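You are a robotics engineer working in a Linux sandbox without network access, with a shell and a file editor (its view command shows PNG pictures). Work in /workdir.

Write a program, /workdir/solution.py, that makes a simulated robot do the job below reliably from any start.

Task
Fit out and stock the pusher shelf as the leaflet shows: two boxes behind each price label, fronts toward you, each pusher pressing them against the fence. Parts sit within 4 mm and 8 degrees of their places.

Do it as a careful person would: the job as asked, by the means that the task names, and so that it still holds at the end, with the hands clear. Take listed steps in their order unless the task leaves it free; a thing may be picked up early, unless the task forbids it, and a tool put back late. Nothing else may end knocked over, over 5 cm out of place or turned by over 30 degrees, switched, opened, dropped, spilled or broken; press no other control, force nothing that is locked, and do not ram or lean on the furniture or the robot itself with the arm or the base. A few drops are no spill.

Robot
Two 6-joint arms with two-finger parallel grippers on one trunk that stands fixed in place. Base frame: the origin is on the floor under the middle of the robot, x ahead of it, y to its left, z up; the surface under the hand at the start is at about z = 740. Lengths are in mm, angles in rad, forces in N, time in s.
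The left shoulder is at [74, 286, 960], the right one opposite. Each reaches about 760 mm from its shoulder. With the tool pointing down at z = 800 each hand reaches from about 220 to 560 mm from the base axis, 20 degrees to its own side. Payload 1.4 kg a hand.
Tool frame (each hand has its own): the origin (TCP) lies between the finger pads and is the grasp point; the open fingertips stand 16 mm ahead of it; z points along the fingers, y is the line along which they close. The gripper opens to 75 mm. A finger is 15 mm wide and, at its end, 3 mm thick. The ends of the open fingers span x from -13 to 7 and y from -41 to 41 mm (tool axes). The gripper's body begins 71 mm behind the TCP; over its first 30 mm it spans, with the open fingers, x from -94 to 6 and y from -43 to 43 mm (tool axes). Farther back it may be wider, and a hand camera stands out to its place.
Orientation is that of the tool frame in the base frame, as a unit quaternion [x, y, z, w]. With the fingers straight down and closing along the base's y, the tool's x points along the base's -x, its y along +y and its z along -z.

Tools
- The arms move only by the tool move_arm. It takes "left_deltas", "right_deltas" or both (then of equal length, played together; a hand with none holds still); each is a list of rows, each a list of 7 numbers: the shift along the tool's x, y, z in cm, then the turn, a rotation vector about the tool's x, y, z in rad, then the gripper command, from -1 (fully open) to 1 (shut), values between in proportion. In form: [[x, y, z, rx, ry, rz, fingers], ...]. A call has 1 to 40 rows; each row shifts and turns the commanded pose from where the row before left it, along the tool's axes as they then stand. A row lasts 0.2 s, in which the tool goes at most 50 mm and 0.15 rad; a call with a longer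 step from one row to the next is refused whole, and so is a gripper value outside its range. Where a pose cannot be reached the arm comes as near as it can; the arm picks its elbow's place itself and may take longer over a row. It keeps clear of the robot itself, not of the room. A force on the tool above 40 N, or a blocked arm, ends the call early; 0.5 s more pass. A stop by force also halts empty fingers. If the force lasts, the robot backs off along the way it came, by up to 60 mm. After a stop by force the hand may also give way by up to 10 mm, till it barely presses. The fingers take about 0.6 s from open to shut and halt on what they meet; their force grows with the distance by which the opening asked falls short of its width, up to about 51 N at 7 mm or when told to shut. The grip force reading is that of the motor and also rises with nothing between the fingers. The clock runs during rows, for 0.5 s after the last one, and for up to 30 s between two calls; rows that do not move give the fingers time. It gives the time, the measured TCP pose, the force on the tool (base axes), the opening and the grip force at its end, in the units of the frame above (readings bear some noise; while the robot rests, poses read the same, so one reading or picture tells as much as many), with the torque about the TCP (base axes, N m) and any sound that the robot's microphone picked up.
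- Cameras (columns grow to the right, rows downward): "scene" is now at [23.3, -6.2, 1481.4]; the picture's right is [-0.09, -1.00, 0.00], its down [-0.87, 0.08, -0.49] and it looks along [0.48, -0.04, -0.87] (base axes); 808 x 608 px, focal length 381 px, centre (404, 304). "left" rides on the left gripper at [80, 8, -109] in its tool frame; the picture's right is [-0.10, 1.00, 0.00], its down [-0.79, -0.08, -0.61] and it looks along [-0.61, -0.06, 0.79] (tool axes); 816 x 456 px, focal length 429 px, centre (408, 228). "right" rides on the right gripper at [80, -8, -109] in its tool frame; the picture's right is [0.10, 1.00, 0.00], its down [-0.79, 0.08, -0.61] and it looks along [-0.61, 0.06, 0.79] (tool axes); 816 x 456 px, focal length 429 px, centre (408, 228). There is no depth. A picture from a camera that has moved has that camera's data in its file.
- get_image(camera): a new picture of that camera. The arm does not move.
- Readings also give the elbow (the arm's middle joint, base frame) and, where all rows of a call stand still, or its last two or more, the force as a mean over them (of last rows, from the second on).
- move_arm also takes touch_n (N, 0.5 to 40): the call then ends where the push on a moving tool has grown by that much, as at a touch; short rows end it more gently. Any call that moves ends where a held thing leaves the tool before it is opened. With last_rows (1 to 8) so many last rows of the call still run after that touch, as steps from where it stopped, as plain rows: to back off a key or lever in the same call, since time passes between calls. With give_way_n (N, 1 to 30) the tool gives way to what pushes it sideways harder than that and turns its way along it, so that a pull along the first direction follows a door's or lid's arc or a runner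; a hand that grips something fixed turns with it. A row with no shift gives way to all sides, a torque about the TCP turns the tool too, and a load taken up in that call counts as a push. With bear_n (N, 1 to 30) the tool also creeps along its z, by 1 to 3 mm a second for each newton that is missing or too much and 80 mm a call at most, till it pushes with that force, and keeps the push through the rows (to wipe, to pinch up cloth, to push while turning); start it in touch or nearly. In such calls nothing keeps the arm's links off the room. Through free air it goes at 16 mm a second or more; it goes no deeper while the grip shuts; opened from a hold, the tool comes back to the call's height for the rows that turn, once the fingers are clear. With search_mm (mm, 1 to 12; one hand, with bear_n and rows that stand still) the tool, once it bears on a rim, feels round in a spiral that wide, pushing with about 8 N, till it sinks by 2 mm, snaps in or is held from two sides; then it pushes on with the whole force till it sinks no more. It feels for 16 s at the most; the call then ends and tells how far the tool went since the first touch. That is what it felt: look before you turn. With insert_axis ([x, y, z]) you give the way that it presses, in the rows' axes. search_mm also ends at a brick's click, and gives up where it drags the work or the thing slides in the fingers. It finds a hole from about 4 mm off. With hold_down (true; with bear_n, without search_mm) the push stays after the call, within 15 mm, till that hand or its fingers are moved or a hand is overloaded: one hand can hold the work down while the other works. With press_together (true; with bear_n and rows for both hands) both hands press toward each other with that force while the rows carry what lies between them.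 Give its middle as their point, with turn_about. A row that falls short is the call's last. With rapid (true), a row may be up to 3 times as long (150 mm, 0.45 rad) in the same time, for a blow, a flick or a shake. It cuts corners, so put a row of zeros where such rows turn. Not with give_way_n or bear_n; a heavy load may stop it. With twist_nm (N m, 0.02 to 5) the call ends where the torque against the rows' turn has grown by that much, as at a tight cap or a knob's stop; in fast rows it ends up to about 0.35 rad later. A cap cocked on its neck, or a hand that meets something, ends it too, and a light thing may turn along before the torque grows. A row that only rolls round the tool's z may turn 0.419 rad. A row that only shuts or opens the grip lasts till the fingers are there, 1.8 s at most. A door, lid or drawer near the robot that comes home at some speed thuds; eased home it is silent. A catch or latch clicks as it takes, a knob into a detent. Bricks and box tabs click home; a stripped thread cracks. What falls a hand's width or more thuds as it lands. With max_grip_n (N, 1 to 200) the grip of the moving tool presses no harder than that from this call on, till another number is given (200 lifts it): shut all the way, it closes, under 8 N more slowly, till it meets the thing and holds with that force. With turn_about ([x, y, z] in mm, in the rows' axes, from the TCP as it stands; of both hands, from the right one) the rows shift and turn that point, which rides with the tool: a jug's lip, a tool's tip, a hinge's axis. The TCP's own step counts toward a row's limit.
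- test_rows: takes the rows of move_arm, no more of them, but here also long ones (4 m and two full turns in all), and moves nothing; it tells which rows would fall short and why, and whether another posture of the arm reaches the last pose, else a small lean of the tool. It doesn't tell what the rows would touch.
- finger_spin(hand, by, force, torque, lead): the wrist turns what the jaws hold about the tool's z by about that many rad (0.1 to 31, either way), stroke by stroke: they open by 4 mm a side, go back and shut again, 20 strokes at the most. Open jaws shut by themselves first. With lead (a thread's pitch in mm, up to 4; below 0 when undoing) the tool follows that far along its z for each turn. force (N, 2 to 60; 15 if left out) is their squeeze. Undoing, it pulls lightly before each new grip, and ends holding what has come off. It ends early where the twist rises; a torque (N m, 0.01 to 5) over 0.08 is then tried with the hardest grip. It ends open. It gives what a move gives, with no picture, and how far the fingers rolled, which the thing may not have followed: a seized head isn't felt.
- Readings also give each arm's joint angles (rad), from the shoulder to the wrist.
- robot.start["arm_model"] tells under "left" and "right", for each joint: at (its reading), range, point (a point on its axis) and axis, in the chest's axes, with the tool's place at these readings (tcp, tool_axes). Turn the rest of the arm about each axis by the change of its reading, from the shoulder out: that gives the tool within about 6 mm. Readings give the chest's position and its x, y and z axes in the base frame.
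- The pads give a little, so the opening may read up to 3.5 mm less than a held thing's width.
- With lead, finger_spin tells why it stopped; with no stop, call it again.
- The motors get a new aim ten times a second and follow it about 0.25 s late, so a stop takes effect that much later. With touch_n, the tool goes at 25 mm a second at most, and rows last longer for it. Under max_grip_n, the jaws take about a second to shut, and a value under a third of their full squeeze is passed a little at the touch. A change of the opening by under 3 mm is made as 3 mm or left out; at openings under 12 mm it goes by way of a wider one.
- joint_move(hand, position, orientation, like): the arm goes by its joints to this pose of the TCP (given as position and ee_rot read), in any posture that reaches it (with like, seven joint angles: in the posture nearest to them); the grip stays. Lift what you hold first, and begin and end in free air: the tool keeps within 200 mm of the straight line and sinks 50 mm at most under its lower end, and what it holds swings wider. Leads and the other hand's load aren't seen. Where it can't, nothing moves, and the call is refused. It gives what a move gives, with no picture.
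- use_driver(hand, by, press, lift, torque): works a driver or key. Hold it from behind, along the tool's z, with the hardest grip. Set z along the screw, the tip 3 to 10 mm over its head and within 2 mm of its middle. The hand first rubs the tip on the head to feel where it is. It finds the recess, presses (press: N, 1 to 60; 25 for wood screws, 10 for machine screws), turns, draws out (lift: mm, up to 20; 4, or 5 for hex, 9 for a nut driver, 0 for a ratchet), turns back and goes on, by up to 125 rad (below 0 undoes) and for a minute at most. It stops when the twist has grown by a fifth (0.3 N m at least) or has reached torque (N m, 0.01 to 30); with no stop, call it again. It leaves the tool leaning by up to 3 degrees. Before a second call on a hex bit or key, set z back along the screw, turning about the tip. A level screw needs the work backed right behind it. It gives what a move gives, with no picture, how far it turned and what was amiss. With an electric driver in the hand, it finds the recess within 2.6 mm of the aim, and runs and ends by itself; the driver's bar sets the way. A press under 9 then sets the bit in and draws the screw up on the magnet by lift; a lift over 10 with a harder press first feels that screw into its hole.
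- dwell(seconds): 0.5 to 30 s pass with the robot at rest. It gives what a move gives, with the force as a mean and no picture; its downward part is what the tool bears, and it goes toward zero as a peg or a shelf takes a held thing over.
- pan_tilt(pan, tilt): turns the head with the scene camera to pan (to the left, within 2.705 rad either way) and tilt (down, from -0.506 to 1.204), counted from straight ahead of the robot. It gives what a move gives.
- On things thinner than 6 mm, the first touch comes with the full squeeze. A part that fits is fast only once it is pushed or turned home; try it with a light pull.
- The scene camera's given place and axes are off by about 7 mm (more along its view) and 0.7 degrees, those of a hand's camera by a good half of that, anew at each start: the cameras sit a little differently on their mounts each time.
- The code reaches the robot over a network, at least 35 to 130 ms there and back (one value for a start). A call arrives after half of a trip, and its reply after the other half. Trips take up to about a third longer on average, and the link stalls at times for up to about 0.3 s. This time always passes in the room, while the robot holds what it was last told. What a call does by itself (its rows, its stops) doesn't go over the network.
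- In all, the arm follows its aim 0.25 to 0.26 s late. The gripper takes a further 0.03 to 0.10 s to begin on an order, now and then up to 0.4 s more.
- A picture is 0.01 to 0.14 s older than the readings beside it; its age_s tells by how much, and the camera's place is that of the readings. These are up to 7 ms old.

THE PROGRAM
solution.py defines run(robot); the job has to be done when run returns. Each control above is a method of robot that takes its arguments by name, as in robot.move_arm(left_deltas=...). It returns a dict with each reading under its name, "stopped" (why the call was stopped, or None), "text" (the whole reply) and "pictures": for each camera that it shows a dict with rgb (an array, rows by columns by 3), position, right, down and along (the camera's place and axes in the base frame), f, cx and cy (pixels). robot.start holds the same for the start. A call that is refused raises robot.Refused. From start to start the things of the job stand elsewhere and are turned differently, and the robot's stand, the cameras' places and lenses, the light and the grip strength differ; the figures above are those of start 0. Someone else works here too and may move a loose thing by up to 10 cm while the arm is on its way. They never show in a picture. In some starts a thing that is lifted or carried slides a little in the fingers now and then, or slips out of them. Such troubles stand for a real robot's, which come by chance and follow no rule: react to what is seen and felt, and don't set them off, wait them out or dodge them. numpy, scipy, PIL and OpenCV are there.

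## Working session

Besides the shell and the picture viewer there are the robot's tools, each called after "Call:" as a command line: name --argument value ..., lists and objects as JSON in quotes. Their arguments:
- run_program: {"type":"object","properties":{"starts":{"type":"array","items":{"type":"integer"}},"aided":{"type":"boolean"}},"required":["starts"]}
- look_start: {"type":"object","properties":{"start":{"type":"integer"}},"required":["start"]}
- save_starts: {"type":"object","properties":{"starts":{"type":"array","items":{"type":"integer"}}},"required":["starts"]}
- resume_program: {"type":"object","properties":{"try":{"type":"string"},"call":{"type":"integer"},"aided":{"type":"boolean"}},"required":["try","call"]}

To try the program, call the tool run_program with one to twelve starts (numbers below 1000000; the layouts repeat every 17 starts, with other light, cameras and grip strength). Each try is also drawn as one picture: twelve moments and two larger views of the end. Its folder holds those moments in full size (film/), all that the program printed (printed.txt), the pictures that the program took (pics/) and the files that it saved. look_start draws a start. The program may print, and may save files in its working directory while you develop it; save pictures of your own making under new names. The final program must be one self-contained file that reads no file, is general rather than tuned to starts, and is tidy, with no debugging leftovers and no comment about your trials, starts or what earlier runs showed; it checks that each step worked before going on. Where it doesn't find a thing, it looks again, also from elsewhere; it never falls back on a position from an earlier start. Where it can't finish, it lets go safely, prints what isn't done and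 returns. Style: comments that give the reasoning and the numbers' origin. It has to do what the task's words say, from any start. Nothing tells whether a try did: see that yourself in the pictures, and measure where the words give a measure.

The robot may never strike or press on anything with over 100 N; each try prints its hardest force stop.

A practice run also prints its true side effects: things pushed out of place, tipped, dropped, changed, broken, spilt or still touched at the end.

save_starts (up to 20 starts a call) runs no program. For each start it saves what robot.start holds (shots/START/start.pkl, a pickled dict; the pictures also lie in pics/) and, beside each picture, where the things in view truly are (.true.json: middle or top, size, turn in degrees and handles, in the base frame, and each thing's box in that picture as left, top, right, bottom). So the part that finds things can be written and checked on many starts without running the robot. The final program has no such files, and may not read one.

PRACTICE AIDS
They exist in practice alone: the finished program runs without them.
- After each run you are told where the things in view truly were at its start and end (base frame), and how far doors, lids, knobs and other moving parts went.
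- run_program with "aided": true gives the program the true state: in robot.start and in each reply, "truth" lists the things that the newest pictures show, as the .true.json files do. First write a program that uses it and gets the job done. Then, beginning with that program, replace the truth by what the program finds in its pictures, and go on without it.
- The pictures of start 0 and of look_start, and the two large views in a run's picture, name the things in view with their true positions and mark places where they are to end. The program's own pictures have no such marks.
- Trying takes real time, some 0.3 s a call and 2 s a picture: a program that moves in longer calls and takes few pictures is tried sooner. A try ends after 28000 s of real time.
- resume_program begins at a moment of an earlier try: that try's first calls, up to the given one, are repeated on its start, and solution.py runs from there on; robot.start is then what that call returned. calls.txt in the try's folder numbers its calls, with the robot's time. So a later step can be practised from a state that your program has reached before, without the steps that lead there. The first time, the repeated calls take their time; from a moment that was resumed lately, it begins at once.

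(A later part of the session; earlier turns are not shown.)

Call:
run_program --starts '[34,35,36,37,38,39,40,41]' --aided true

```text
start 34: the program crashed; ended at 6 s after 4 calls; force stops 0; side effects: none; picture: runs/020_start34/film.png
truly, at the start (base frame, mm): shelf divider middle [461.0, -290.0, 773.0], turned -95.0 degrees; shelf divider middle [360.0, -353.0, 773.0], turned -80.0 degrees; shelf divider middle [430.0, -412.0, 773.0], turned -87.0 degrees; shelf divider middle [427.0, -508.0, 773.0], turned -80.0 degrees; front fence middle [381.0, -72.0, 763.0], turned -89.0 degrees; rose soap box middle [302.0, 168.0, 781.0], turned -88.0 degrees; rose soap box middle [491.0, 240.0, 781.0], turned -101.0 degrees; tea soap box middle [377.0, 250.0, 781.0], turned -82.0 degrees; tea soap box middle [641.0, 254.0, 781.0], turned 92.0 degrees; plaster box middle [431.0, 363.0, 785.0], turned -84.0 degrees; plaster box middle [555.0, 397.0, 785.0], turned -116.0 degrees; price strip middle [314.0, -143.0, 755.0], turned -95.0 degrees; right pusher middle [456.0, -176.0, 788.0], slid to -0.0 (shut 0.0, open 135.0); middle pusher middle [456.0, -76.0, 788.0], slid to -0.0 (shut 0.0, open 135.0); left pusher middle [456.0, 50.0, 788.0], slid to -0.0 (shut 0.0, open 135.0)
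truly, at the end (base frame, mm): shelf divider middle [461.0, -290.0, 773.0], turned -95.0 degrees; shelf divider middle [360.0, -353.0, 773.0], turned -80.0 degrees; shelf divider middle [430.0, -412.0, 773.0], turned -87.0 degrees; shelf divider middle [427.0, -508.0, 773.0], turned -80.0 degrees; front fence middle [381.0, -72.0, 763.0], turned -89.0 degrees; rose soap box middle [302.0, 168.0, 781.0], turned -88.0 degrees; rose soap box middle [491.0, 240.0, 781.0], turned -101.0 degrees; tea soap box middle [377.0, 250.0, 781.0], turned -82.0 degrees; tea soap box middle [641.0, 254.0, 781.0], turned 92.0 degrees; plaster box middle [431.0, 363.0, 785.0], turned -84.0 degrees; plaster box middle [555.0, 397.0, 785.0], turned -116.0 degrees; price strip middle [314.0, -143.0, 755.0], turned -95.0 degrees
truly, parts that move: right pusher slides from 0 (shut) to 135 (open) mm: -0 at the start, -0 to -0 on the way, -0 at the end; middle pusher slides from 0 (shut) to 135 (open) mm: -0 at the start, -0 to -0 on the way, -0 at the end; left pusher slides from 0 (shut) to 135 (open) mm: -0 at the start, -0 to -0 on the way, -0 at the end
real 3 cpu 1 calls 4
Traceback (most recent call last):
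  File "solution.py", line 1704, in run
    job.work()
    ~~~~~~~~^^
  File "solution.py", line 1668, in work
    self.survey()
    ~~~~~~~~~~~^^
  File "solution.py", line 1843, in survey2
    view = _survey2(self)
  File "solution.py", line 1804, in survey
    view = _survey(self)
  File "solution.py", line 1660, in survey
    self.world = self.world or World(finder)
                               ~~~~~^^^^^^^^
  File "solution.py", line 1239, in __init__
    check(self.shelf, "the shelf is not in sight")
    ~~~~~^^^^^^^^^^^^^^^^^^^^^^^^^^^^^^^^^^^^^^^^^
  File "solution.py", line 507, in check
    raise Trouble(trouble)
<run_path>.Trouble: the shelf is not in sight

During handling of the above exception, another exception occurred:

Traceback (most recent call last):
  File "solution.py", line 1830, in run
    _run(SPY)
    ~~~~^^^^^
  File "solution.py", line 1706, in run
    print(f"Stopped ({trouble}). Not done: {', '.join(job.steps_left())}.")
                                                      ~~~~~~~~~~~~~~^^
  File "solution.py", line 1640, in steps_left
    if not self.filled(name):
           ~~~~~~~~~~~^^^^^^
  File "solution.py", line 1628, in filled
    return any(t.home == home for t in self.world.parts)
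                                       ^^^^^^^^^^^^^^^^
AttributeError: 'NoneType' object has no attribute 'parts'

start 35: the program ran to its end; ended at 1448 s after 964 calls; force stops 0; side effects: none; picture: runs/020_start35/film.png
truly, at the start (base frame, mm): shelf divider middle [525.0, -135.0, 773.0], turned -105.0 degrees; shelf divider middle [586.0, -219.0, 773.0], turned -88.0 degrees; shelf divider middle [408.0, -242.0, 773.0], turned -68.0 degrees; shelf divider middle [585.0, -344.0, 773.0], turned -90.0 degrees; front fence middle [392.0, 151.0, 763.0], turned -87.0 degrees; rose soap box middle [369.0, 401.0, 781.0], turned -62.0 degrees; rose soap box middle [562.0, 401.0, 781.0], turned -89.0 degrees; tea soap box middle [470.0, 364.0, 781.0], turned -80.0 degrees; tea soap box middle [662.0, 416.0, 781.0], turned -60.0 degrees; plaster box middle [446.0, 546.0, 785.0], turned -114.0 degrees; plaster box middle [567.0, 565.0, 785.0], turned -87.0 degrees; price strip middle [334.0, 14.0, 755.0], turned 87.0 degrees; right pusher middle [506.0, -26.0, 788.0], slid to -0.0 (shut 0.0, open 135.0); middle pusher middle [506.0, 74.0, 788.0], slid to -0.0 (shut 0.0, open 135.0); left pusher middle [506.0, 200.0, 788.0], slid to -0.0 (shut 0.0, open 135.0)
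truly, at the end (base frame, mm): shelf divider middle [580.0, 263.0, 783.0], turned -90.0 degrees; shelf divider middle [580.0, 11.0, 783.0], turned -90.0 degrees; shelf divider middle [580.0, 137.0, 783.0], turned 90.0 degrees; shelf divider middle [580.0, -63.0, 783.0], turned -90.0 degrees; front fence middle [486.0, 100.0, 773.0], turned -90.0 degrees; rose soap box middle [509.0, 200.0, 803.0], turned -90.0 degrees; rose soap box middle [552.0, 201.0, 803.0], turned -90.0 degrees; tea soap box middle [517.0, 76.0, 803.0], turned -90.0 degrees; tea soap box middle [595.0, 76.0, 803.0], turned -90.0 degrees; plaster box middle [514.0, -25.0, 807.0], turned -90.0 degrees; plaster box middle [583.0, -26.0, 807.0], turned -90.0 degrees; price strip middle [465.0, 100.0, 765.0], turned 90.0 degrees
truly, parts that move: right pusher slides from 0 (shut) to 135 (open) mm: -0 at the start, -0 to 135 on the way, 134.5 at the end; middle pusher slides from 0 (shut) to 135 (open) mm: -0 at the start, -0 to 134.9 on the way, 134.6 at the end; left pusher slides from 0 (shut) to 135 (open) mm: -0 at the start, -0 to 134.8 on the way, 76.5 at the end
divider 1: the divider did not find its way in
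divider 3: the divider did not go all the way down
divider 3: the divider did not go all the way down
divider 3: the divider did not go all the way down
divider 4: the divider did not go all the way down
price strip: the strip faces the other way
back tea box: the fingers met something
back tea box: the fingers met something
back tea box: the tea is not where it was
back tea box: the fingers met something
release the tea pusher: the pusher is out of reach
release the tea pusher: the pusher is out of reach
release the tea pusher: the pusher is out of reach
release the tea pusher: the pusher is out of reach
release the tea pusher: the pusher is out of reach
release the tea pusher: the pusher is out of reach
release the tea pusher: the pusher is out of reach
Stopped (too many tries at: release the tea pusher). Not done: release the tea pusher, release the plaster pusher.
real 923 cpu 243 calls 964

start 36: the program ran to its end; ended at 858 s after 544 calls; force stops 0; side effects: none; picture: runs/020_start36/film.png
truly, at the start (base frame, mm): shelf divider middle [433.0, -164.0, 773.0], turned -87.0 degrees; shelf divider middle [300.0, -256.0, 773.0], turned -102.0 degrees; shelf divider middle [502.0, -287.0, 773.0], turned -92.0 degrees; shelf divider middle [508.0, -402.0, 773.0], turned -114.0 degrees; front fence middle [296.0, 124.0, 763.0], turned -87.0 degrees; rose soap box middle [269.0, 379.0, 781.0], turned -89.0 degrees; rose soap box middle [441.0, 330.0, 781.0], turned -83.0 degrees; tea soap box middle [359.0, 316.0, 781.0], turned -88.0 degrees; tea soap box middle [553.0, 352.0, 781.0], turned -92.0 degrees; plaster box middle [362.0, 482.0, 785.0], turned -91.0 degrees; plaster box middle [485.0, 474.0, 785.0], turned -94.0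 degrees; price strip middle [235.0, -26.0, 755.0], turned -89.0 degrees; right pusher middle [406.0, -76.0, 788.0], slid to -0.0 (shut 0.0, open 135.0); left pusher middle [406.0, 150.0, 788.0], slid to -0.0 (shut 0.0, open 135.0); middle pusher middle [406.0, 24.0, 788.0], slid to -0.0 (shut 0.0, open 135.0); leaflet middle [737.0, -17.0, 873.0], turned -89.0 degrees
truly, at the end (base frame, mm): shelf divider middle [480.0, 213.0, 783.0], turned -90.0 degrees; shelf divider middle [479.0, -113.0, 783.0], turned -90.0 degrees; shelf divider middle [480.0, -39.0, 783.0], turned -90.0 degrees; shelf divider middle [480.0, 87.0, 783.0], turned -90.0 degrees; front fence middle [386.0, 50.0, 773.0], turned -90.0 degrees; rose soap box middle [452.0, 149.0, 803.0], turned -90.0 degrees; rose soap box middle [410.0, 151.0, 803.0], turned -90.0 degrees; tea soap box middle [409.0, 26.0, 803.0], turned -90.0 degrees; tea soap box middle [451.0, 26.0, 803.0], turned -90.0 degrees; plaster box middle [448.0, -78.0, 807.0], turned -90.0 degrees; plaster box middle [408.0, -74.0, 807.0], turned -90.0 degrees; price strip middle [365.0, 49.0, 765.0], turned -90.0 degrees
truly, parts that move: right pusher slides from 0 (shut) to 135 (open) mm: -0 at the start, -0 to 135 on the way, 72.4 at the end; left pusher slides from 0 (shut) to 135 (open) mm: -0 at the start, -0 to 135 on the way, 76.5 at the end; middle pusher slides from 0 (shut) to 135 (open) mm: -0 at the start, -0 to 134.9 on the way, 76.5 at the end
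real 607 cpu 144 calls 544

start 37: the program ran to its end; ended at 1165 s after 723 calls; force stops 0; side effects: none; picture: runs/020_start37/film.png
truly, at the start (base frame, mm): shelf divider middle [545.0, -296.0, 773.0], turned -85.0 degrees; shelf divider middle [365.0, -318.0, 773.0], turned -98.0 degrees; shelf divider middle [412.0, -394.0, 773.0], turned -86.0 degrees; shelf divider middle [379.0, -481.0, 773.0], turned -80.0 degrees; front fence middle [351.0, -8.0, 763.0], turned -89.0 degrees; rose soap box middle [329.0, 241.0, 781.0], turned -94.0 degrees; rose soap box middle [525.0, 220.0, 781.0], turned -95.0 degrees; tea soap box middle [418.0, 240.0, 781.0], turned -114.0 degrees; tea soap box middle [657.0, 222.0, 781.0], turned -121.0 degrees; plaster box middle [411.0, 422.0, 785.0], turned -75.0 degrees; plaster box middle [530.0, 347.0, 785.0], turned 21.0 degrees; price strip middle [268.0, 162.0, 755.0], turned 90.0 degrees; right pusher middle [456.0, -176.0, 788.0], slid to -0.0 (shut 0.0, open 135.0); middle pusher middle [456.0, -76.0, 788.0], slid to -0.0 (shut 0.0, open 135.0); left pusher middle [456.0, 50.0, 788.0], slid to -0.0 (shut 0.0, open 135.0)
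truly, at the end (base frame, mm): shelf divider middle [530.0, -13.0, 783.0], turned -90.0 degrees; shelf divider middle [529.0, -213.0, 783.0], turned -90.0 degrees; shelf divider middle [530.0, -139.0, 783.0], turned -90.0 degrees; shelf divider middle [530.0, 113.0, 783.0], turned -90.0 degrees; front fence middle [436.0, -50.0, 773.0], turned -90.0 degrees; rose soap box middle [502.0, 52.0, 803.0], turned -90.0 degrees; rose soap box middle [460.0, 50.0, 803.0], turned -90.0 degrees; tea soap box middle [459.0, -73.0, 803.0], turned -90.0 degrees; tea soap box middle [501.0, -77.0, 803.0], turned -90.0 degrees; plaster box middle [458.0, -177.0, 807.0], turned -90.0 degrees; plaster box middle [498.0, -176.0, 807.0], turned -90.0 degrees; price strip middle [415.0, -50.0, 765.0], turned -90.0 degrees
truly, parts that move: right pusher slides from 0 (shut) to 135 (open) mm: -0 at the start, -0 to 134.9 on the way, 72.4 at the end; middle pusher slides from 0 (shut) to 135 (open) mm: -0 at the start, -0 to 135 on the way, 76.5 at the end; left pusher slides from 0 (shut) to 135 (open) mm: -0 at the start, -0 to 135 on the way, 76.5 at the end
divider 1: the divider is not where it was
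divider 1: the divider is not where it was
divider 1: the divider is not where it was
divider 1: the divider did not go all the way down
divider 3: the divider did not go all the way down
back rose box: the rose is not where it was
real 836 cpu 251 calls 723

start 38: the program ran to its end; ended at 935 s after 588 calls; force stops 0; side effects: none; picture: runs/020_start38/film.png
truly, at the start (base frame, mm): shelf divider middle [497.0, -237.0, 773.0], turned -86.0 degrees; shelf divider middle [379.0, -295.0, 773.0], turned -85.0 degrees; shelf divider middle [375.0, -359.0, 773.0], turned -76.0 degrees; shelf divider middle [570.0, -402.0, 773.0], turned -102.0 degrees; front fence middle [356.0, -29.0, 763.0], turned -86.0 degrees; rose soap box middle [310.0, 300.0, 781.0], turned -89.0 degrees; rose soap box middle [507.0, 259.0, 781.0], turned -97.0 degrees; tea soap box middle [429.0, 261.0, 781.0], turned -77.0 degrees; tea soap box middle [601.0, 355.0, 781.0], turned -77.0 degrees; plaster box middle [436.0, 406.0, 785.0], turned -96.0 degrees; plaster box middle [518.0, 384.0, 785.0], turned -62.0 degrees; price strip middle [288.0, 6.0, 755.0], turned -94.0 degrees; left pusher middle [456.0, 100.0, 788.0], slid to -0.0 (shut 0.0, open 135.0); right pusher middle [456.0, -126.0, 788.0], slid to -0.0 (shut 0.0, open 135.0); middle pusher middle [456.0, -26.0, 788.0], slid to -0.0 (shut 0.0, open 135.0)
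truly, at the end (base frame, mm): shelf divider middle [530.0, 37.0, 783.0], turned -90.0 degrees; shelf divider middle [530.0, -164.0, 783.0], turned -90.0 degrees; shelf divider middle [530.0, 163.0, 783.0], turned 90.0 degrees; shelf divider middle [530.0, -89.0, 783.0], turned -90.0 degrees; front fence middle [436.0, 0.0, 773.0], turned -90.0 degrees; rose soap box middle [460.0, 99.0, 803.0], turned -90.0 degrees; rose soap box middle [502.0, 100.0, 803.0], turned -90.0 degrees; tea soap box middle [459.0, -25.0, 803.0], turned -90.0 degrees; tea soap box middle [501.0, -27.0, 803.0], turned -90.0 degrees; plaster box middle [498.0, -129.0, 807.0], turned -90.0 degrees; plaster box middle [458.0, -126.0, 807.0], turned -90.0 degrees; price strip middle [415.0, 0.0, 765.0], turned -90.0 degrees
truly, parts that move: left pusher slides from 0 (shut) to 135 (open) mm: -0 at the start, -0 to 135 on the way, 76.5 at the end; right pusher slides from 0 (shut) to 135 (open) mm: -0 at the start, -0 to 135 on the way, 72.4 at the end; middle pusher slides from 0 (shut) to 135 (open) mm: -0 at the start, -0 to 135 on the way, 76.5 at the end
back tea box: the tea is not where it was
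real 658 cpu 178 calls 588

start 39: the program ran to its end; ended at 321 s after 160 calls; force stops 1, the hardest at 40 N; side effects: none; picture: runs/020_start39/film.png
truly, at the start (base frame, mm): shelf divider middle [566.0, -184.0, 773.0], turned -104.0 degrees; shelf divider middle [432.0, -254.0, 773.0], turned -97.0 degrees; shelf divider middle [526.0, -300.0, 773.0], turned -90.0 degrees; shelf divider middle [605.0, -410.0, 773.0], turned -96.0 degrees; front fence middle [384.0, -28.0, 763.0], turned -90.0 degrees; rose soap box middle [367.0, 363.0, 781.0], turned -85.0 degrees; rose soap box middle [559.0, 320.0, 781.0], turned 91.0 degrees; tea soap box middle [448.0, 318.0, 781.0], turned -93.0 degrees; tea soap box middle [670.0, 322.0, 781.0], turned -82.0 degrees; plaster box middle [437.0, 506.0, 785.0], turned -78.0 degrees; plaster box middle [631.0, 444.0, 785.0], turned -91.0 degrees; price strip middle [323.0, 117.0, 755.0], turned 84.0 degrees; right pusher middle [506.0, -76.0, 788.0], slid to -0.0 (shut 0.0, open 135.0); middle pusher middle [506.0, 24.0, 788.0], slid to -0.0 (shut 0.0, open 135.0); left pusher middle [506.0, 150.0, 788.0], slid to -0.0 (shut 0.0, open 135.0)
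truly, at the end (base frame, mm): shelf divider middle [459.0, -24.0, 766.0], turned 0.0 degrees; shelf divider middle [359.0, -66.0, 773.0], turned 2.0 degrees; shelf divider middle [340.0, -63.0, 773.0], turned 0.0 degrees; shelf divider middle [396.0, 23.0, 755.0], turned 180.0 degrees; front fence middle [420.0, -28.0, 745.0], turned -90.0 degrees; rose soap box middle [367.0, 363.0, 781.0], turned -85.0 degrees; rose soap box middle [559.0, 320.0, 781.0], turned 91.0 degrees; tea soap box middle [448.0, 318.0, 781.0], turned -93.0 degrees; tea soap box middle [670.0, 322.0, 781.0], turned -82.0 degrees; plaster box middle [437.0, 506.0, 785.0], turned -78.0 degrees; plaster box middle [631.0, 444.0, 785.0], turned -91.0 degrees; price strip middle [323.0, 117.0, 755.0], turned 84.0 degrees
truly, parts that move: right pusher slides from 0 (shut) to 135 (open) mm: -0 at the start, -0 to -0 on the way, -0 at the end; middle pusher slides from 0 (shut) to 135 (open) mm: -0 at the start, -0 to -0 on the way, -0 at the end; left pusher slides from 0 (shut) to 135 (open) mm: -0 at the start, -0 to -0 on the way, -0 at the end
divider 1: stopped in row 3 (right hand): the force on the tool passed its limit at 40 N (the readings are from after the stop); the commanded pose is now the measured one
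divider 1: the divider is not where it was
divider 1: the divider is not where it was
divider 1: the divider is not where it was
Stopped (too many tries at: divider 1). Not done: divider 1, divider 2, divider 3, divider 4, fence, price strip, lock the rose pusher, lock the tea pusher, lock the plaster pusher, front plaster box, front rose box, front tea box, back plaster box, back rose box, back tea box, release the rose pusher, release the tea pusher, release the plaster pusher.
real 321 cpu 95 calls 160

start 40: the program ran to its end; ended at 891 s after 565 calls; force stops 0; side effects: none; picture: runs/020_start40/film.png
truly, at the start (base frame, mm): shelf divider middle [426.0, -339.0, 773.0], turned -88.0 degrees; shelf divider middle [415.0, -406.0, 773.0], turned -91.0 degrees; shelf divider middle [501.0, -449.0, 773.0], turned -89.0 degrees; shelf divider middle [408.0, -548.0, 773.0], turned -101.0 degrees; front fence middle [371.0, -85.0, 763.0], turned -95.0 degrees; rose soap box middle [356.0, 204.0, 781.0], turned -90.0 degrees; rose soap box middle [491.0, 166.0, 781.0], turned -94.0 degrees; tea soap box middle [428.0, 206.0, 781.0], turned -90.0 degrees; tea soap box middle [596.0, 205.0, 781.0], turned 68.0 degrees; plaster box middle [435.0, 356.0, 785.0], turned -76.0 degrees; plaster box middle [621.0, 337.0, 785.0], turned -100.0 degrees; price strip middle [327.0, -62.0, 755.0], turned -90.0 degrees; right pusher middle [456.0, -226.0, 788.0], slid to -0.0 (shut 0.0, open 135.0); middle pusher middle [456.0, -126.0, 788.0], slid to -0.0 (shut 0.0, open 135.0); left pusher middle [456.0, 0.0, 788.0], slid to -0.0 (shut 0.0, open 135.0)
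truly, at the end (base frame, mm): shelf divider middle [530.0, -263.0, 783.0], turned -90.0 degrees; shelf divider middle [530.0, -189.0, 783.0], turned -90.0 degrees; shelf divider middle [530.0, 63.0, 783.0], turned -90.0 degrees; shelf divider middle [530.0, -63.0, 783.0], turned -90.0 degrees; front fence middle [436.0, -101.0, 773.0], turned -90.0 degrees; rose soap box middle [459.0, 1.0, 803.0], turned -90.0 degrees; rose soap box middle [501.0, 2.0, 803.0], turned -90.0 degrees; tea soap box middle [501.0, -126.0, 803.0], turned -90.0 degrees; tea soap box middle [459.0, -124.0, 803.0], turned -90.0 degrees; plaster box middle [458.0, -226.0, 807.0], turned -90.0 degrees; plaster box middle [498.0, -227.0, 807.0], turned -90.0 degrees; price strip middle [415.0, -100.0, 765.0], turned -90.0 degrees
truly, parts that move: right pusher slides from 0 (shut) to 135 (open) mm: -0 at the start, -0 to 135 on the way, 72.4 at the end; middle pusher slides from 0 (shut) to 135 (open) mm: -0 at the start, -0 to 135 on the way, 76.5 at the end; left pusher slides from 0 (shut) to 135 (open) mm: -0 at the start, -0 to 134.5 on the way, 76.5 at the end
real 635 cpu 162 calls 565

start 41: the program ran to its end; ended at 377 s after 196 calls; force stops 0; side effects: pt divider on the floor; pt divider on the floor; pt strip on the floor; picture: runs/020_start41/film.png
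truly, at the start (base frame, mm): shelf divider middle [576.0, -231.0, 773.0], turned -79.0 degrees; shelf divider middle [571.0, -309.0, 773.0], turned -94.0 degrees; shelf divider middle [472.0, -359.0, 773.0], turned -92.0 degrees; shelf divider middle [530.0, -443.0, 773.0], turned -66.0 degrees; front fence middle [426.0, -33.0, 763.0], turned -92.0 degrees; rose soap box middle [359.0, 276.0, 781.0], turned -76.0 degrees; rose soap box middle [536.0, 297.0, 781.0], turned -83.0 degrees; tea soap box middle [445.0, 286.0, 781.0], turned -80.0 degrees; tea soap box middle [709.0, 312.0, 781.0], turned -117.0 degrees; plaster box middle [399.0, 421.0, 785.0], turned -89.0 degrees; plaster box middle [579.0, 429.0, 785.0], turned -95.0 degrees; price strip middle [337.0, -26.0, 755.0], turned 87.0 degrees; right pusher middle [506.0, -126.0, 788.0], slid to -0.0 (shut 0.0, open 135.0); middle pusher middle [506.0, -26.0, 788.0], slid to -0.0 (shut 0.0, open 135.0); left pusher middle [506.0, 100.0, 788.0], slid to -0.0 (shut 0.0, open 135.0)
truly, at the end (base frame, mm): shelf divider middle [408.0, -7.0, 757.0], turned -2.0 degrees; shelf divider middle [270.0, -51.0, 11.0], turned -163.0 degrees; shelf divider middle [152.0, -579.0, 5.0], turned -8.0 degrees; shelf divider middle [384.0, -55.0, 745.0], turned 180.0 degrees; front fence middle [448.0, -34.0, 758.0], turned -90.0 degrees; rose soap box middle [359.0, 276.0, 781.0], turned -76.0 degrees; rose soap box middle [536.0, 297.0, 781.0], turned -83.0 degrees; tea soap box middle [445.0, 286.0, 781.0], turned -80.0 degrees; tea soap box middle [709.0, 312.0, 781.0], turned -117.0 degrees; plaster box middle [399.0, 421.0, 785.0], turned -89.0 degrees; plaster box middle [579.0, 429.0, 785.0], turned -95.0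 degrees
truly, parts that move: right pusher slides from 0 (shut) to 135 (open) mm: -0 at the start, -0 to -0 on the way, -0 at the end; middle pusher slides from 0 (shut) to 135 (open) mm: -0 at the start, -0 to -0 on the way, -0 at the end; left pusher slides from 0 (shut) to 135 (open) mm: -0 at the start, -0 to -0 on the way, -0 at the end
divider 1: the divider is not where it was
divider 1: the divider did not meet the end of its seat
divider 1: no divider in sight
Stopped (too many tries at: divider 1). Not done: divider 1, divider 2, divider 3, divider 4, fence, price strip, lock the rose pusher, lock the tea pusher, lock the plaster pusher, front plaster box, front rose box, front tea box, back plaster box, back rose box, back tea box, release the rose pusher, release the tea pusher, release the plaster pusher.
real 379 cpu 120 calls 196
```

```bash
cd /workdir; ls; wc -l src/*.py dev/*.py; ls runs | tail -20; ls bak
```

```text
bak
dev
pics
runs
shots
solution.py
src
start0
   147 src/a_geometry.py
   129 src/b_shapes.py
   220 src/c_vision.py
   222 src/d_arm.py
   343 src/e_planning.py
   268 src/f_finding.py
   377 src/g_job.py
    25 dev/aided.py
    28 dev/ba.py
    39 dev/ba1.py
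    17 dev/ba2.py
    31 dev/ba3.py
    51 dev/ba4.py
    29 dev/ba5.py
     9 dev/ba6.py
    40 dev/base0.py
    54 dev/base1.py
    10 dev/collect.py
    28 dev/data.py
    48 dev/dbg.py
    23 dev/e1.py
    20 dev/e2.py
    14 dev/e3.py
    18 dev/e4.py
    23 dev/e5.py
    21 dev/findtest.py
    26 dev/inhand0.py
    34 dev/kin.py
     9 dev/layouts.py
  1706 dev/lib.py
    92 dev/log.py
    11 dev/mont.py
    34 dev/plan.py
    16 dev/seat0.py
   111 dev/vis0.py
    14 dev/zoom.py
  4287 total
017_start19
017_start21
017_start25
017_start30
018_start19
018_start21
019_start17
019_start18
019_start19
019_start21
019_start25
019_start30
020_start34
020_start35
020_start36
020_start37
020_start38
020_start39
020_start40
020_start41
000_lib
001_job0
002_before_inhand
003_r019
```

```bash
cd /workdir; cat src/a_geometry.py src/b_shapes.py
```

```text
"""Fit out and stock the pusher shelf.

The leaflet's steps: four dividers, the fence, the price strip, the pushers back until they lock,
a first row of boxes, a second row, and the pushers let forward against the boxes.

The parts fit with about 1 mm of play while the arms' readings are off by up to 10 mm and
6 degrees, so everything rests on matching the edges of known shapes in the pictures. The shelf
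is the reference: each arm learns its own errors from looks at it.
Lengths are in mm. A pose is a 4x4 matrix; a twist is a shift followed by a rotation vector.
"""
import collections
import functools
import itertools

import cv2
import numpy as np
from scipy.ndimage import maximum_filter
from scipy.spatial import ConvexHull
from scipy.spatial.transform import Rotation

DEG = np.pi / 180
TABLE = 740.0                                   # height of the table top
SIDE = {"left": 1, "right": -1}


# ------------------------------------------------------------------ poses

def pose(p=(0, 0, 0), R=np.eye(3)):
    p, R = np.asarray(p, float), np.asarray(R, float)
    T = np.zeros(np.broadcast_shapes(p.shape[:-1], R.shape[:-2]) + (4, 4))
    T[..., :3, :3], T[..., :3, 3], T[..., 3, 3] = R, p, 1
    return T


def shift(x=0, y=0, z=0):
    return pose(np.stack(np.broadcast_arrays(x, y, z), -1))


def turn(axis, angle):
    """Rotation about x, y or z (0, 1, 2); the angle may be an array."""
    T = pose(np.zeros(np.shape(angle) + (3,)))
    i, j = (axis + 1) % 3, (axis + 2) % 3
    T[..., i, i] = T[..., j, j] = np.cos(angle)
    T[..., j, i], T[..., i, j] = np.sin(angle), -np.sin(angle)
    return T


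def inv(T):
    R = np.swapaxes(T[..., :3, :3], -1, -2)
    return pose(-(R @ T[..., :3, 3:])[..., 0], R)


def put(T, points):
    return points @ T[:3, :3].T + T[:3, 3]


def put_all(poses, points):
    return points @ np.swapaxes(poses[..., :3, :3], -1, -2) + poses[..., None, :3, 3]


def twist(v):
    return pose(v[:3], Rotation.from_rotvec(v[3:]).as_matrix())


def untwist(T):
    return np.r_[T[:3, 3], Rotation.from_matrix(T[:3, :3]).as_rotvec()]


def blend(A, B, share):
    return A @ twist(untwist(inv(A) @ B) * share)


def spread(mm, degrees):
    """Covariance of a twist from its standard deviations."""
    return np.diag(np.r_[np.broadcast_to(mm, 3), np.broadcast_to(degrees, 3) * DEG] ** 2)


def standing(x, y, yaw, z=TABLE):
    return shift(x, y, z) @ turn(2, yaw)


def yaw_of(T):
    return np.arctan2(T[..., 1, 0], T[..., 0, 0])


DOWN = turn(1, np.pi)                           # fingers down, closing along y


# ------------------------------------------------------------------ arm kinematics
# Link lengths and ranges are those of robot.start["arm_model"], without its locked third joint.

Q_LOW = np.array([-2.58, -1.535, 0.24, -1.535, 0.035, -2.059])   # the elbow is straight at 0.24
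Q_HIGH = np.array([3.01, 2.059, 3.054, 1.535, 3.106, 2.059])
UPPER_ARM, FOREARM, ELBOW_BEND = 264.0, np.hypot(245, 60), np.arctan2(60, 245)
WRIST_DROP = 74.0
TCP = np.array([44.0, 0, 166.3])                # from the wrist's last two axes, in tool axes


def links(side, q):
    """Poses of shoulder, elbow, wrist and tool for the joint angles q."""
    q = np.moveaxis(np.asarray(q, float), -1, 0)
    shoulder = shift(60, 300 * side, 960) @ turn(2, -side * q[0]) @ shift(x=20) @ turn(1, q[1])
    elbow = shoulder @ shift(z=UPPER_ARM) @ turn(1, q[2] - np.pi / 2)
    wrist = elbow @ shift(245, 0, 60) @ turn(1, q[3] - np.pi / 2)
    tool = (wrist @ shift(z=-WRIST_DROP) @ turn(0, side * (q[4] - np.pi / 2))
            @ turn(2, side * q[5]) @ DOWN @ shift(*TCP))
    return shoulder, elbow, wrist, tool


def solve_joints(side, T):
    """Joint angles for tool poses, elbow up. Out of reach the elbow falls below its range."""
    w = (T @ np.r_[-TCP, 1])[..., :3] - [60, 300 * side, 960]
    swing = np.arctan2(w[..., 1], w[..., 0])
    M = turn(2, -swing) @ T @ DOWN
    pitch = np.arctan2(M[..., 0, 2], M[..., 2, 2])
    r = np.hypot(w[..., 0], w[..., 1]) - 20 + WRIST_DROP * np.sin(pitch)
    z = w[..., 2] + WRIST_DROP * np.cos(pitch)
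    d = np.hypot(r, z)
    inner = np.clip((UPPER_ARM ** 2 + FOREARM ** 2 - d * d) / (2 * UPPER_ARM * FOREARM), -1, 1)
    bend = np.pi - np.arccos(inner)
    lift = np.arctan2(r, z) - np.arctan2(FOREARM * np.sin(bend), UPPER_ARM + FOREARM * np.cos(bend))
    elbow = bend + ELBOW_BEND - np.maximum(d - UPPER_ARM - FOREARM, 0) / 100
    return np.stack([-side * swing, lift, elbow, pitch + np.pi - lift - elbow,
                     np.pi / 2 - side * np.arcsin(np.clip(M[..., 1, 2], -1, 1)),
                     side * np.arctan2(M[..., 1, 0], M[..., 1, 1])], -1)


def joint_room(q):
    """Angle left to the nearest joint limit. A nearly straight elbow steers badly."""
    room = np.minimum(q - Q_LOW, Q_HIGH - q)
    return np.minimum(room.min(-1), room[..., 2] - 0.25)


def gravity_torques(side, q, load):
    """Torques (N m) on the joints from estimated link masses and the load (kg) in the fingers."""
    shoulder, elbow, wrist, tool = links(side, q)
    s, e, w, t = (T[..., :3, 3] for T in (shoulder, elbow, wrist, tool))
    hand = (tool @ [-40, 0, -110, 1])[..., :3]
    masses = [(1.2, (s + e) / 2), (1.0, (e + w) / 2), (0.4, w), (0.9, hand), (load, t)]
    pivot = (wrist @ [0, 0, -WRIST_DROP, 1])[..., :3]
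    joints = [(s, shoulder[..., :3, 1]), (e, shoulder[..., :3, 1]), (w, shoulder[..., :3, 1]),
              (pivot, side * wrist[..., :3, 0])]
    torques = np.zeros(np.shape(q))
    for k, (point, axis) in enumerate(joints):
        lever = sum(m * (c - point) for m, c in masses[min(k, 3):])
        torques[..., k + 1] = 9.81e-3 * (lever[..., 0] * axis[..., 1] - lever[..., 1] * axis[..., 0])
    return torques


# ------------------------------------------------------------------ shapes

def block(x, y, z):
    return np.array(list(itertools.product(x, y, z)), float)


def across(outline, y):
    """Prism from an outline in x and z."""
    return np.array([(x, side, z) for x, z in outline for side in y], float)


class Shape:
    """A union of convex solids, each given by its corners. Faces of one tint that lie flush
    show no edge between them."""

    def __init__(self, solids, tints=None):
        planes, first, edges, tint, count = [], [], [], [], 0
        for k, corners in enumerate(solids):
            faces = ConvexHull(corners).equations
            faces = faces[np.unique(faces.round(4) + 0.0, axis=0, return_index=True)[1]]
            on = (np.abs(corners @ faces[:, :3].T + faces[:, 3]) < 1e-3).astype(int)
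            edges += list(np.argwhere(np.triu(on @ on.T >= 2, 1)) + count)
            first.append(len(planes))
            planes += list(faces)
            tint += [tints[k] if tints else 0] * len(faces)
            count += len(corners)
        self.solids, self.corners = solids, np.vstack(solids)
        self.planes, self.first, self.edges, self.tint = map(np.array, (planes, first, edges, tint))
        self.owner = np.searchsorted(self.first, np.arange(len(planes)), "right") - 1
        self.low, self.high = self.corners.min(0), self.corners.max(0)

    def hit(self, origin, rays):
        """How far along each ray the shape is met (inf: not at all), and on which face."""
        depth, face = np.full(len(rays), np.inf), np.zeros(len(rays), int)
        a, b = ((bound - origin) / (rays + 1e-12) for bound in (self.low - 1, self.high + 1))
        near = np.nonzero(np.minimum(a, b).max(1) < np.maximum(a, b).min(1))[0]
        if len(near):
            slope = rays[near] @ self.planes[:, :3].T + 1e-12
            reach = -(self.planes[:, :3] @ origin + self.planes[:, 3]) / slope
            inward = np.where(slope < 0, reach, -np.inf)
            enter = np.maximum.reduceat(inward, self.first, 1)
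            leave = np.minimum.reduceat(np.where(slope > 0, reach, np.inf), self.first, 1)
            enter[(enter > leave) | (enter < 0)] = np.inf
            depth[near] = enter.min(1)
            face[near] = np.where(self.owner == enter.argmin(1)[:, None], inward, -np.inf).argmax(1)
        return depth, face


# The kit's measures come from fitting these shapes to close pictures from all sides.
# Shelf axes: x away from the robot, y to the left, the origin on the table.
FLOOR, DECK = 10.0, 22.0                        # heights of the slots' floor and of the lanes
POCKET_X, POCKET_YS = 74, (163, 37, -89, -163)
FENCE_X, RIB_X = -19.2, -41.15
FENCE_FACE = FENCE_X + 1.8                      # where the boxes' fronts end up
LANES = {"rose": 100, "tea": -26, "plaster": -126}   # as the price labels read from the left
PRINTED = ("strip", *LANES)                     # the things that have a front
PUSHER_X, PUSHER_LOCK = -7.65, 134.5            # its plate at rest, and its way to the lock


def shelf_shape():
    wide, high = (-179.2, 179.2), (FLOOR, DECK)
    solids = [block((-48, 166.7), wide, (0, FLOOR)),
              block((RIB_X - 1, RIB_X + 1), (-160, 160), (FLOOR, 26.8))]
    solids += [block(x, wide, high) for x in ((-31.2, -26.4), (-12, -9.1), (156.7, 166.7))]
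    solids += [block((-26.4, -12), (170.6 * s, 179.2 * s), high) for s in (-1, 1)]
    rims = [wide[1]] + [y + 9.4 * s for y in POCKET_YS for s in (1, -1)] + [wide[0]]
    solids += [block((-9.1, 156.7), rims[k:k + 2], high) for k in range(0, 10, 2)]
    tracks = [block((-7, 153.7), (y - 5.9, y + 5.9), (DECK - 1, DECK + 0.05)) for y in LANES.values()]
    return Shape(solids + tracks, [0] * len(solids) + [1] * 3)


def pusher_shape():
    angles = (np.arange(8) + 0.5) * np.pi / 4
    spring = across(np.c_[15.45 + 12.1 * np.cos(angles), 39.5 + 12.1 * np.sin(angles)], (-10, 10))
    return Shape([block((-2.35, 2.35), (-21.4, 21.4), (23, 93.7)),
                  block((2.35, 31.35), (-15.9, 15.9), (23, 26.8)), spring], [0, 0, 1])


def slab(length, thickness, z):
    return block((-length / 2, length / 2), (-thickness / 2, thickness / 2), z)


# Loose things stand on z = 0 with their length along x; a printed front faces their -y.
SHAPES = {
    "shelf": shelf_shape(),
    "pusher": pusher_shape(),
    "leaflet": Shape([np.array([(x, y + back, z) for x in (-211, 211) for back in (0, 1)
                                for y, z in ((-84.4, 1), (66, 263))], float)]),
    "divider": Shape([slab(163, 16, (0, 12)),
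                      across([(-80, 12), (80, 12), (80, 50), (66, 66), (-66, 66), (-80, 50)],
                             (-1.45, 1.45))]),
    "fence": Shape([slab(340, 12, (0, 12)), slab(340, 3.6, (12, 46))]),
    "strip": Shape([slab(328, 10.8, (0, 30))]),
    "rose": Shape([slab(118, 42, (0, 82))]),
    "tea": Shape([slab(118, 42, (0, 82))]),
    "plaster": Shape([slab(66, 40, (0, 90))]),
}

# Sections of a finger from the tip up: z, x range, y range outward from the pad's tip.
FINGER = [(14.8, (-5.6, 6.5), (0, 2.8)), (-12.1, (-29.3, 6.6), (0.8, 7.5)),
          (-48, (-52, 6.8), (1.9, 22.3)), (-63, (-92, 6.8), (2.3, 22.5))]


def finger_solids(opening):
    solids = []
    for s in (-1, 1):
        rings = [block(x, s * (opening / 2 + np.array(y)), [z]) for z, x, y in FINGER]
        solids += [np.vstack(rings[k:k + 2]) for k in range(3)]
    return solids


def hand_solids(opening):
    """Fingers, their slides, the gripper's body, its motor and the camera on its stick."""
    half = opening / 2 + 23
    return finger_solids(opening) + [
        block((-94, 7), (-half, half), (-72, -54)), block((-94, 6), (-43, 43), (-101, -71)),
        block((-78, -10), (-34, 34), (-170, -101)), block((-10, 75), (-14, 14), (-128, -112)),
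        block((68, 108), (-24, 24), (-140, -98))]


class Thing:
    """A shape at a pose T. C is the covariance of a twist in its own axes; None: it is fixed."""

    def __init__(self, kind, T, C=None, shape=None):
        self.kind, self.T, self.C, self.shape = kind, T, C, shape or SHAPES[kind]
        self.home = None                        # the step that has put it in its place
        self.front_known = False
```

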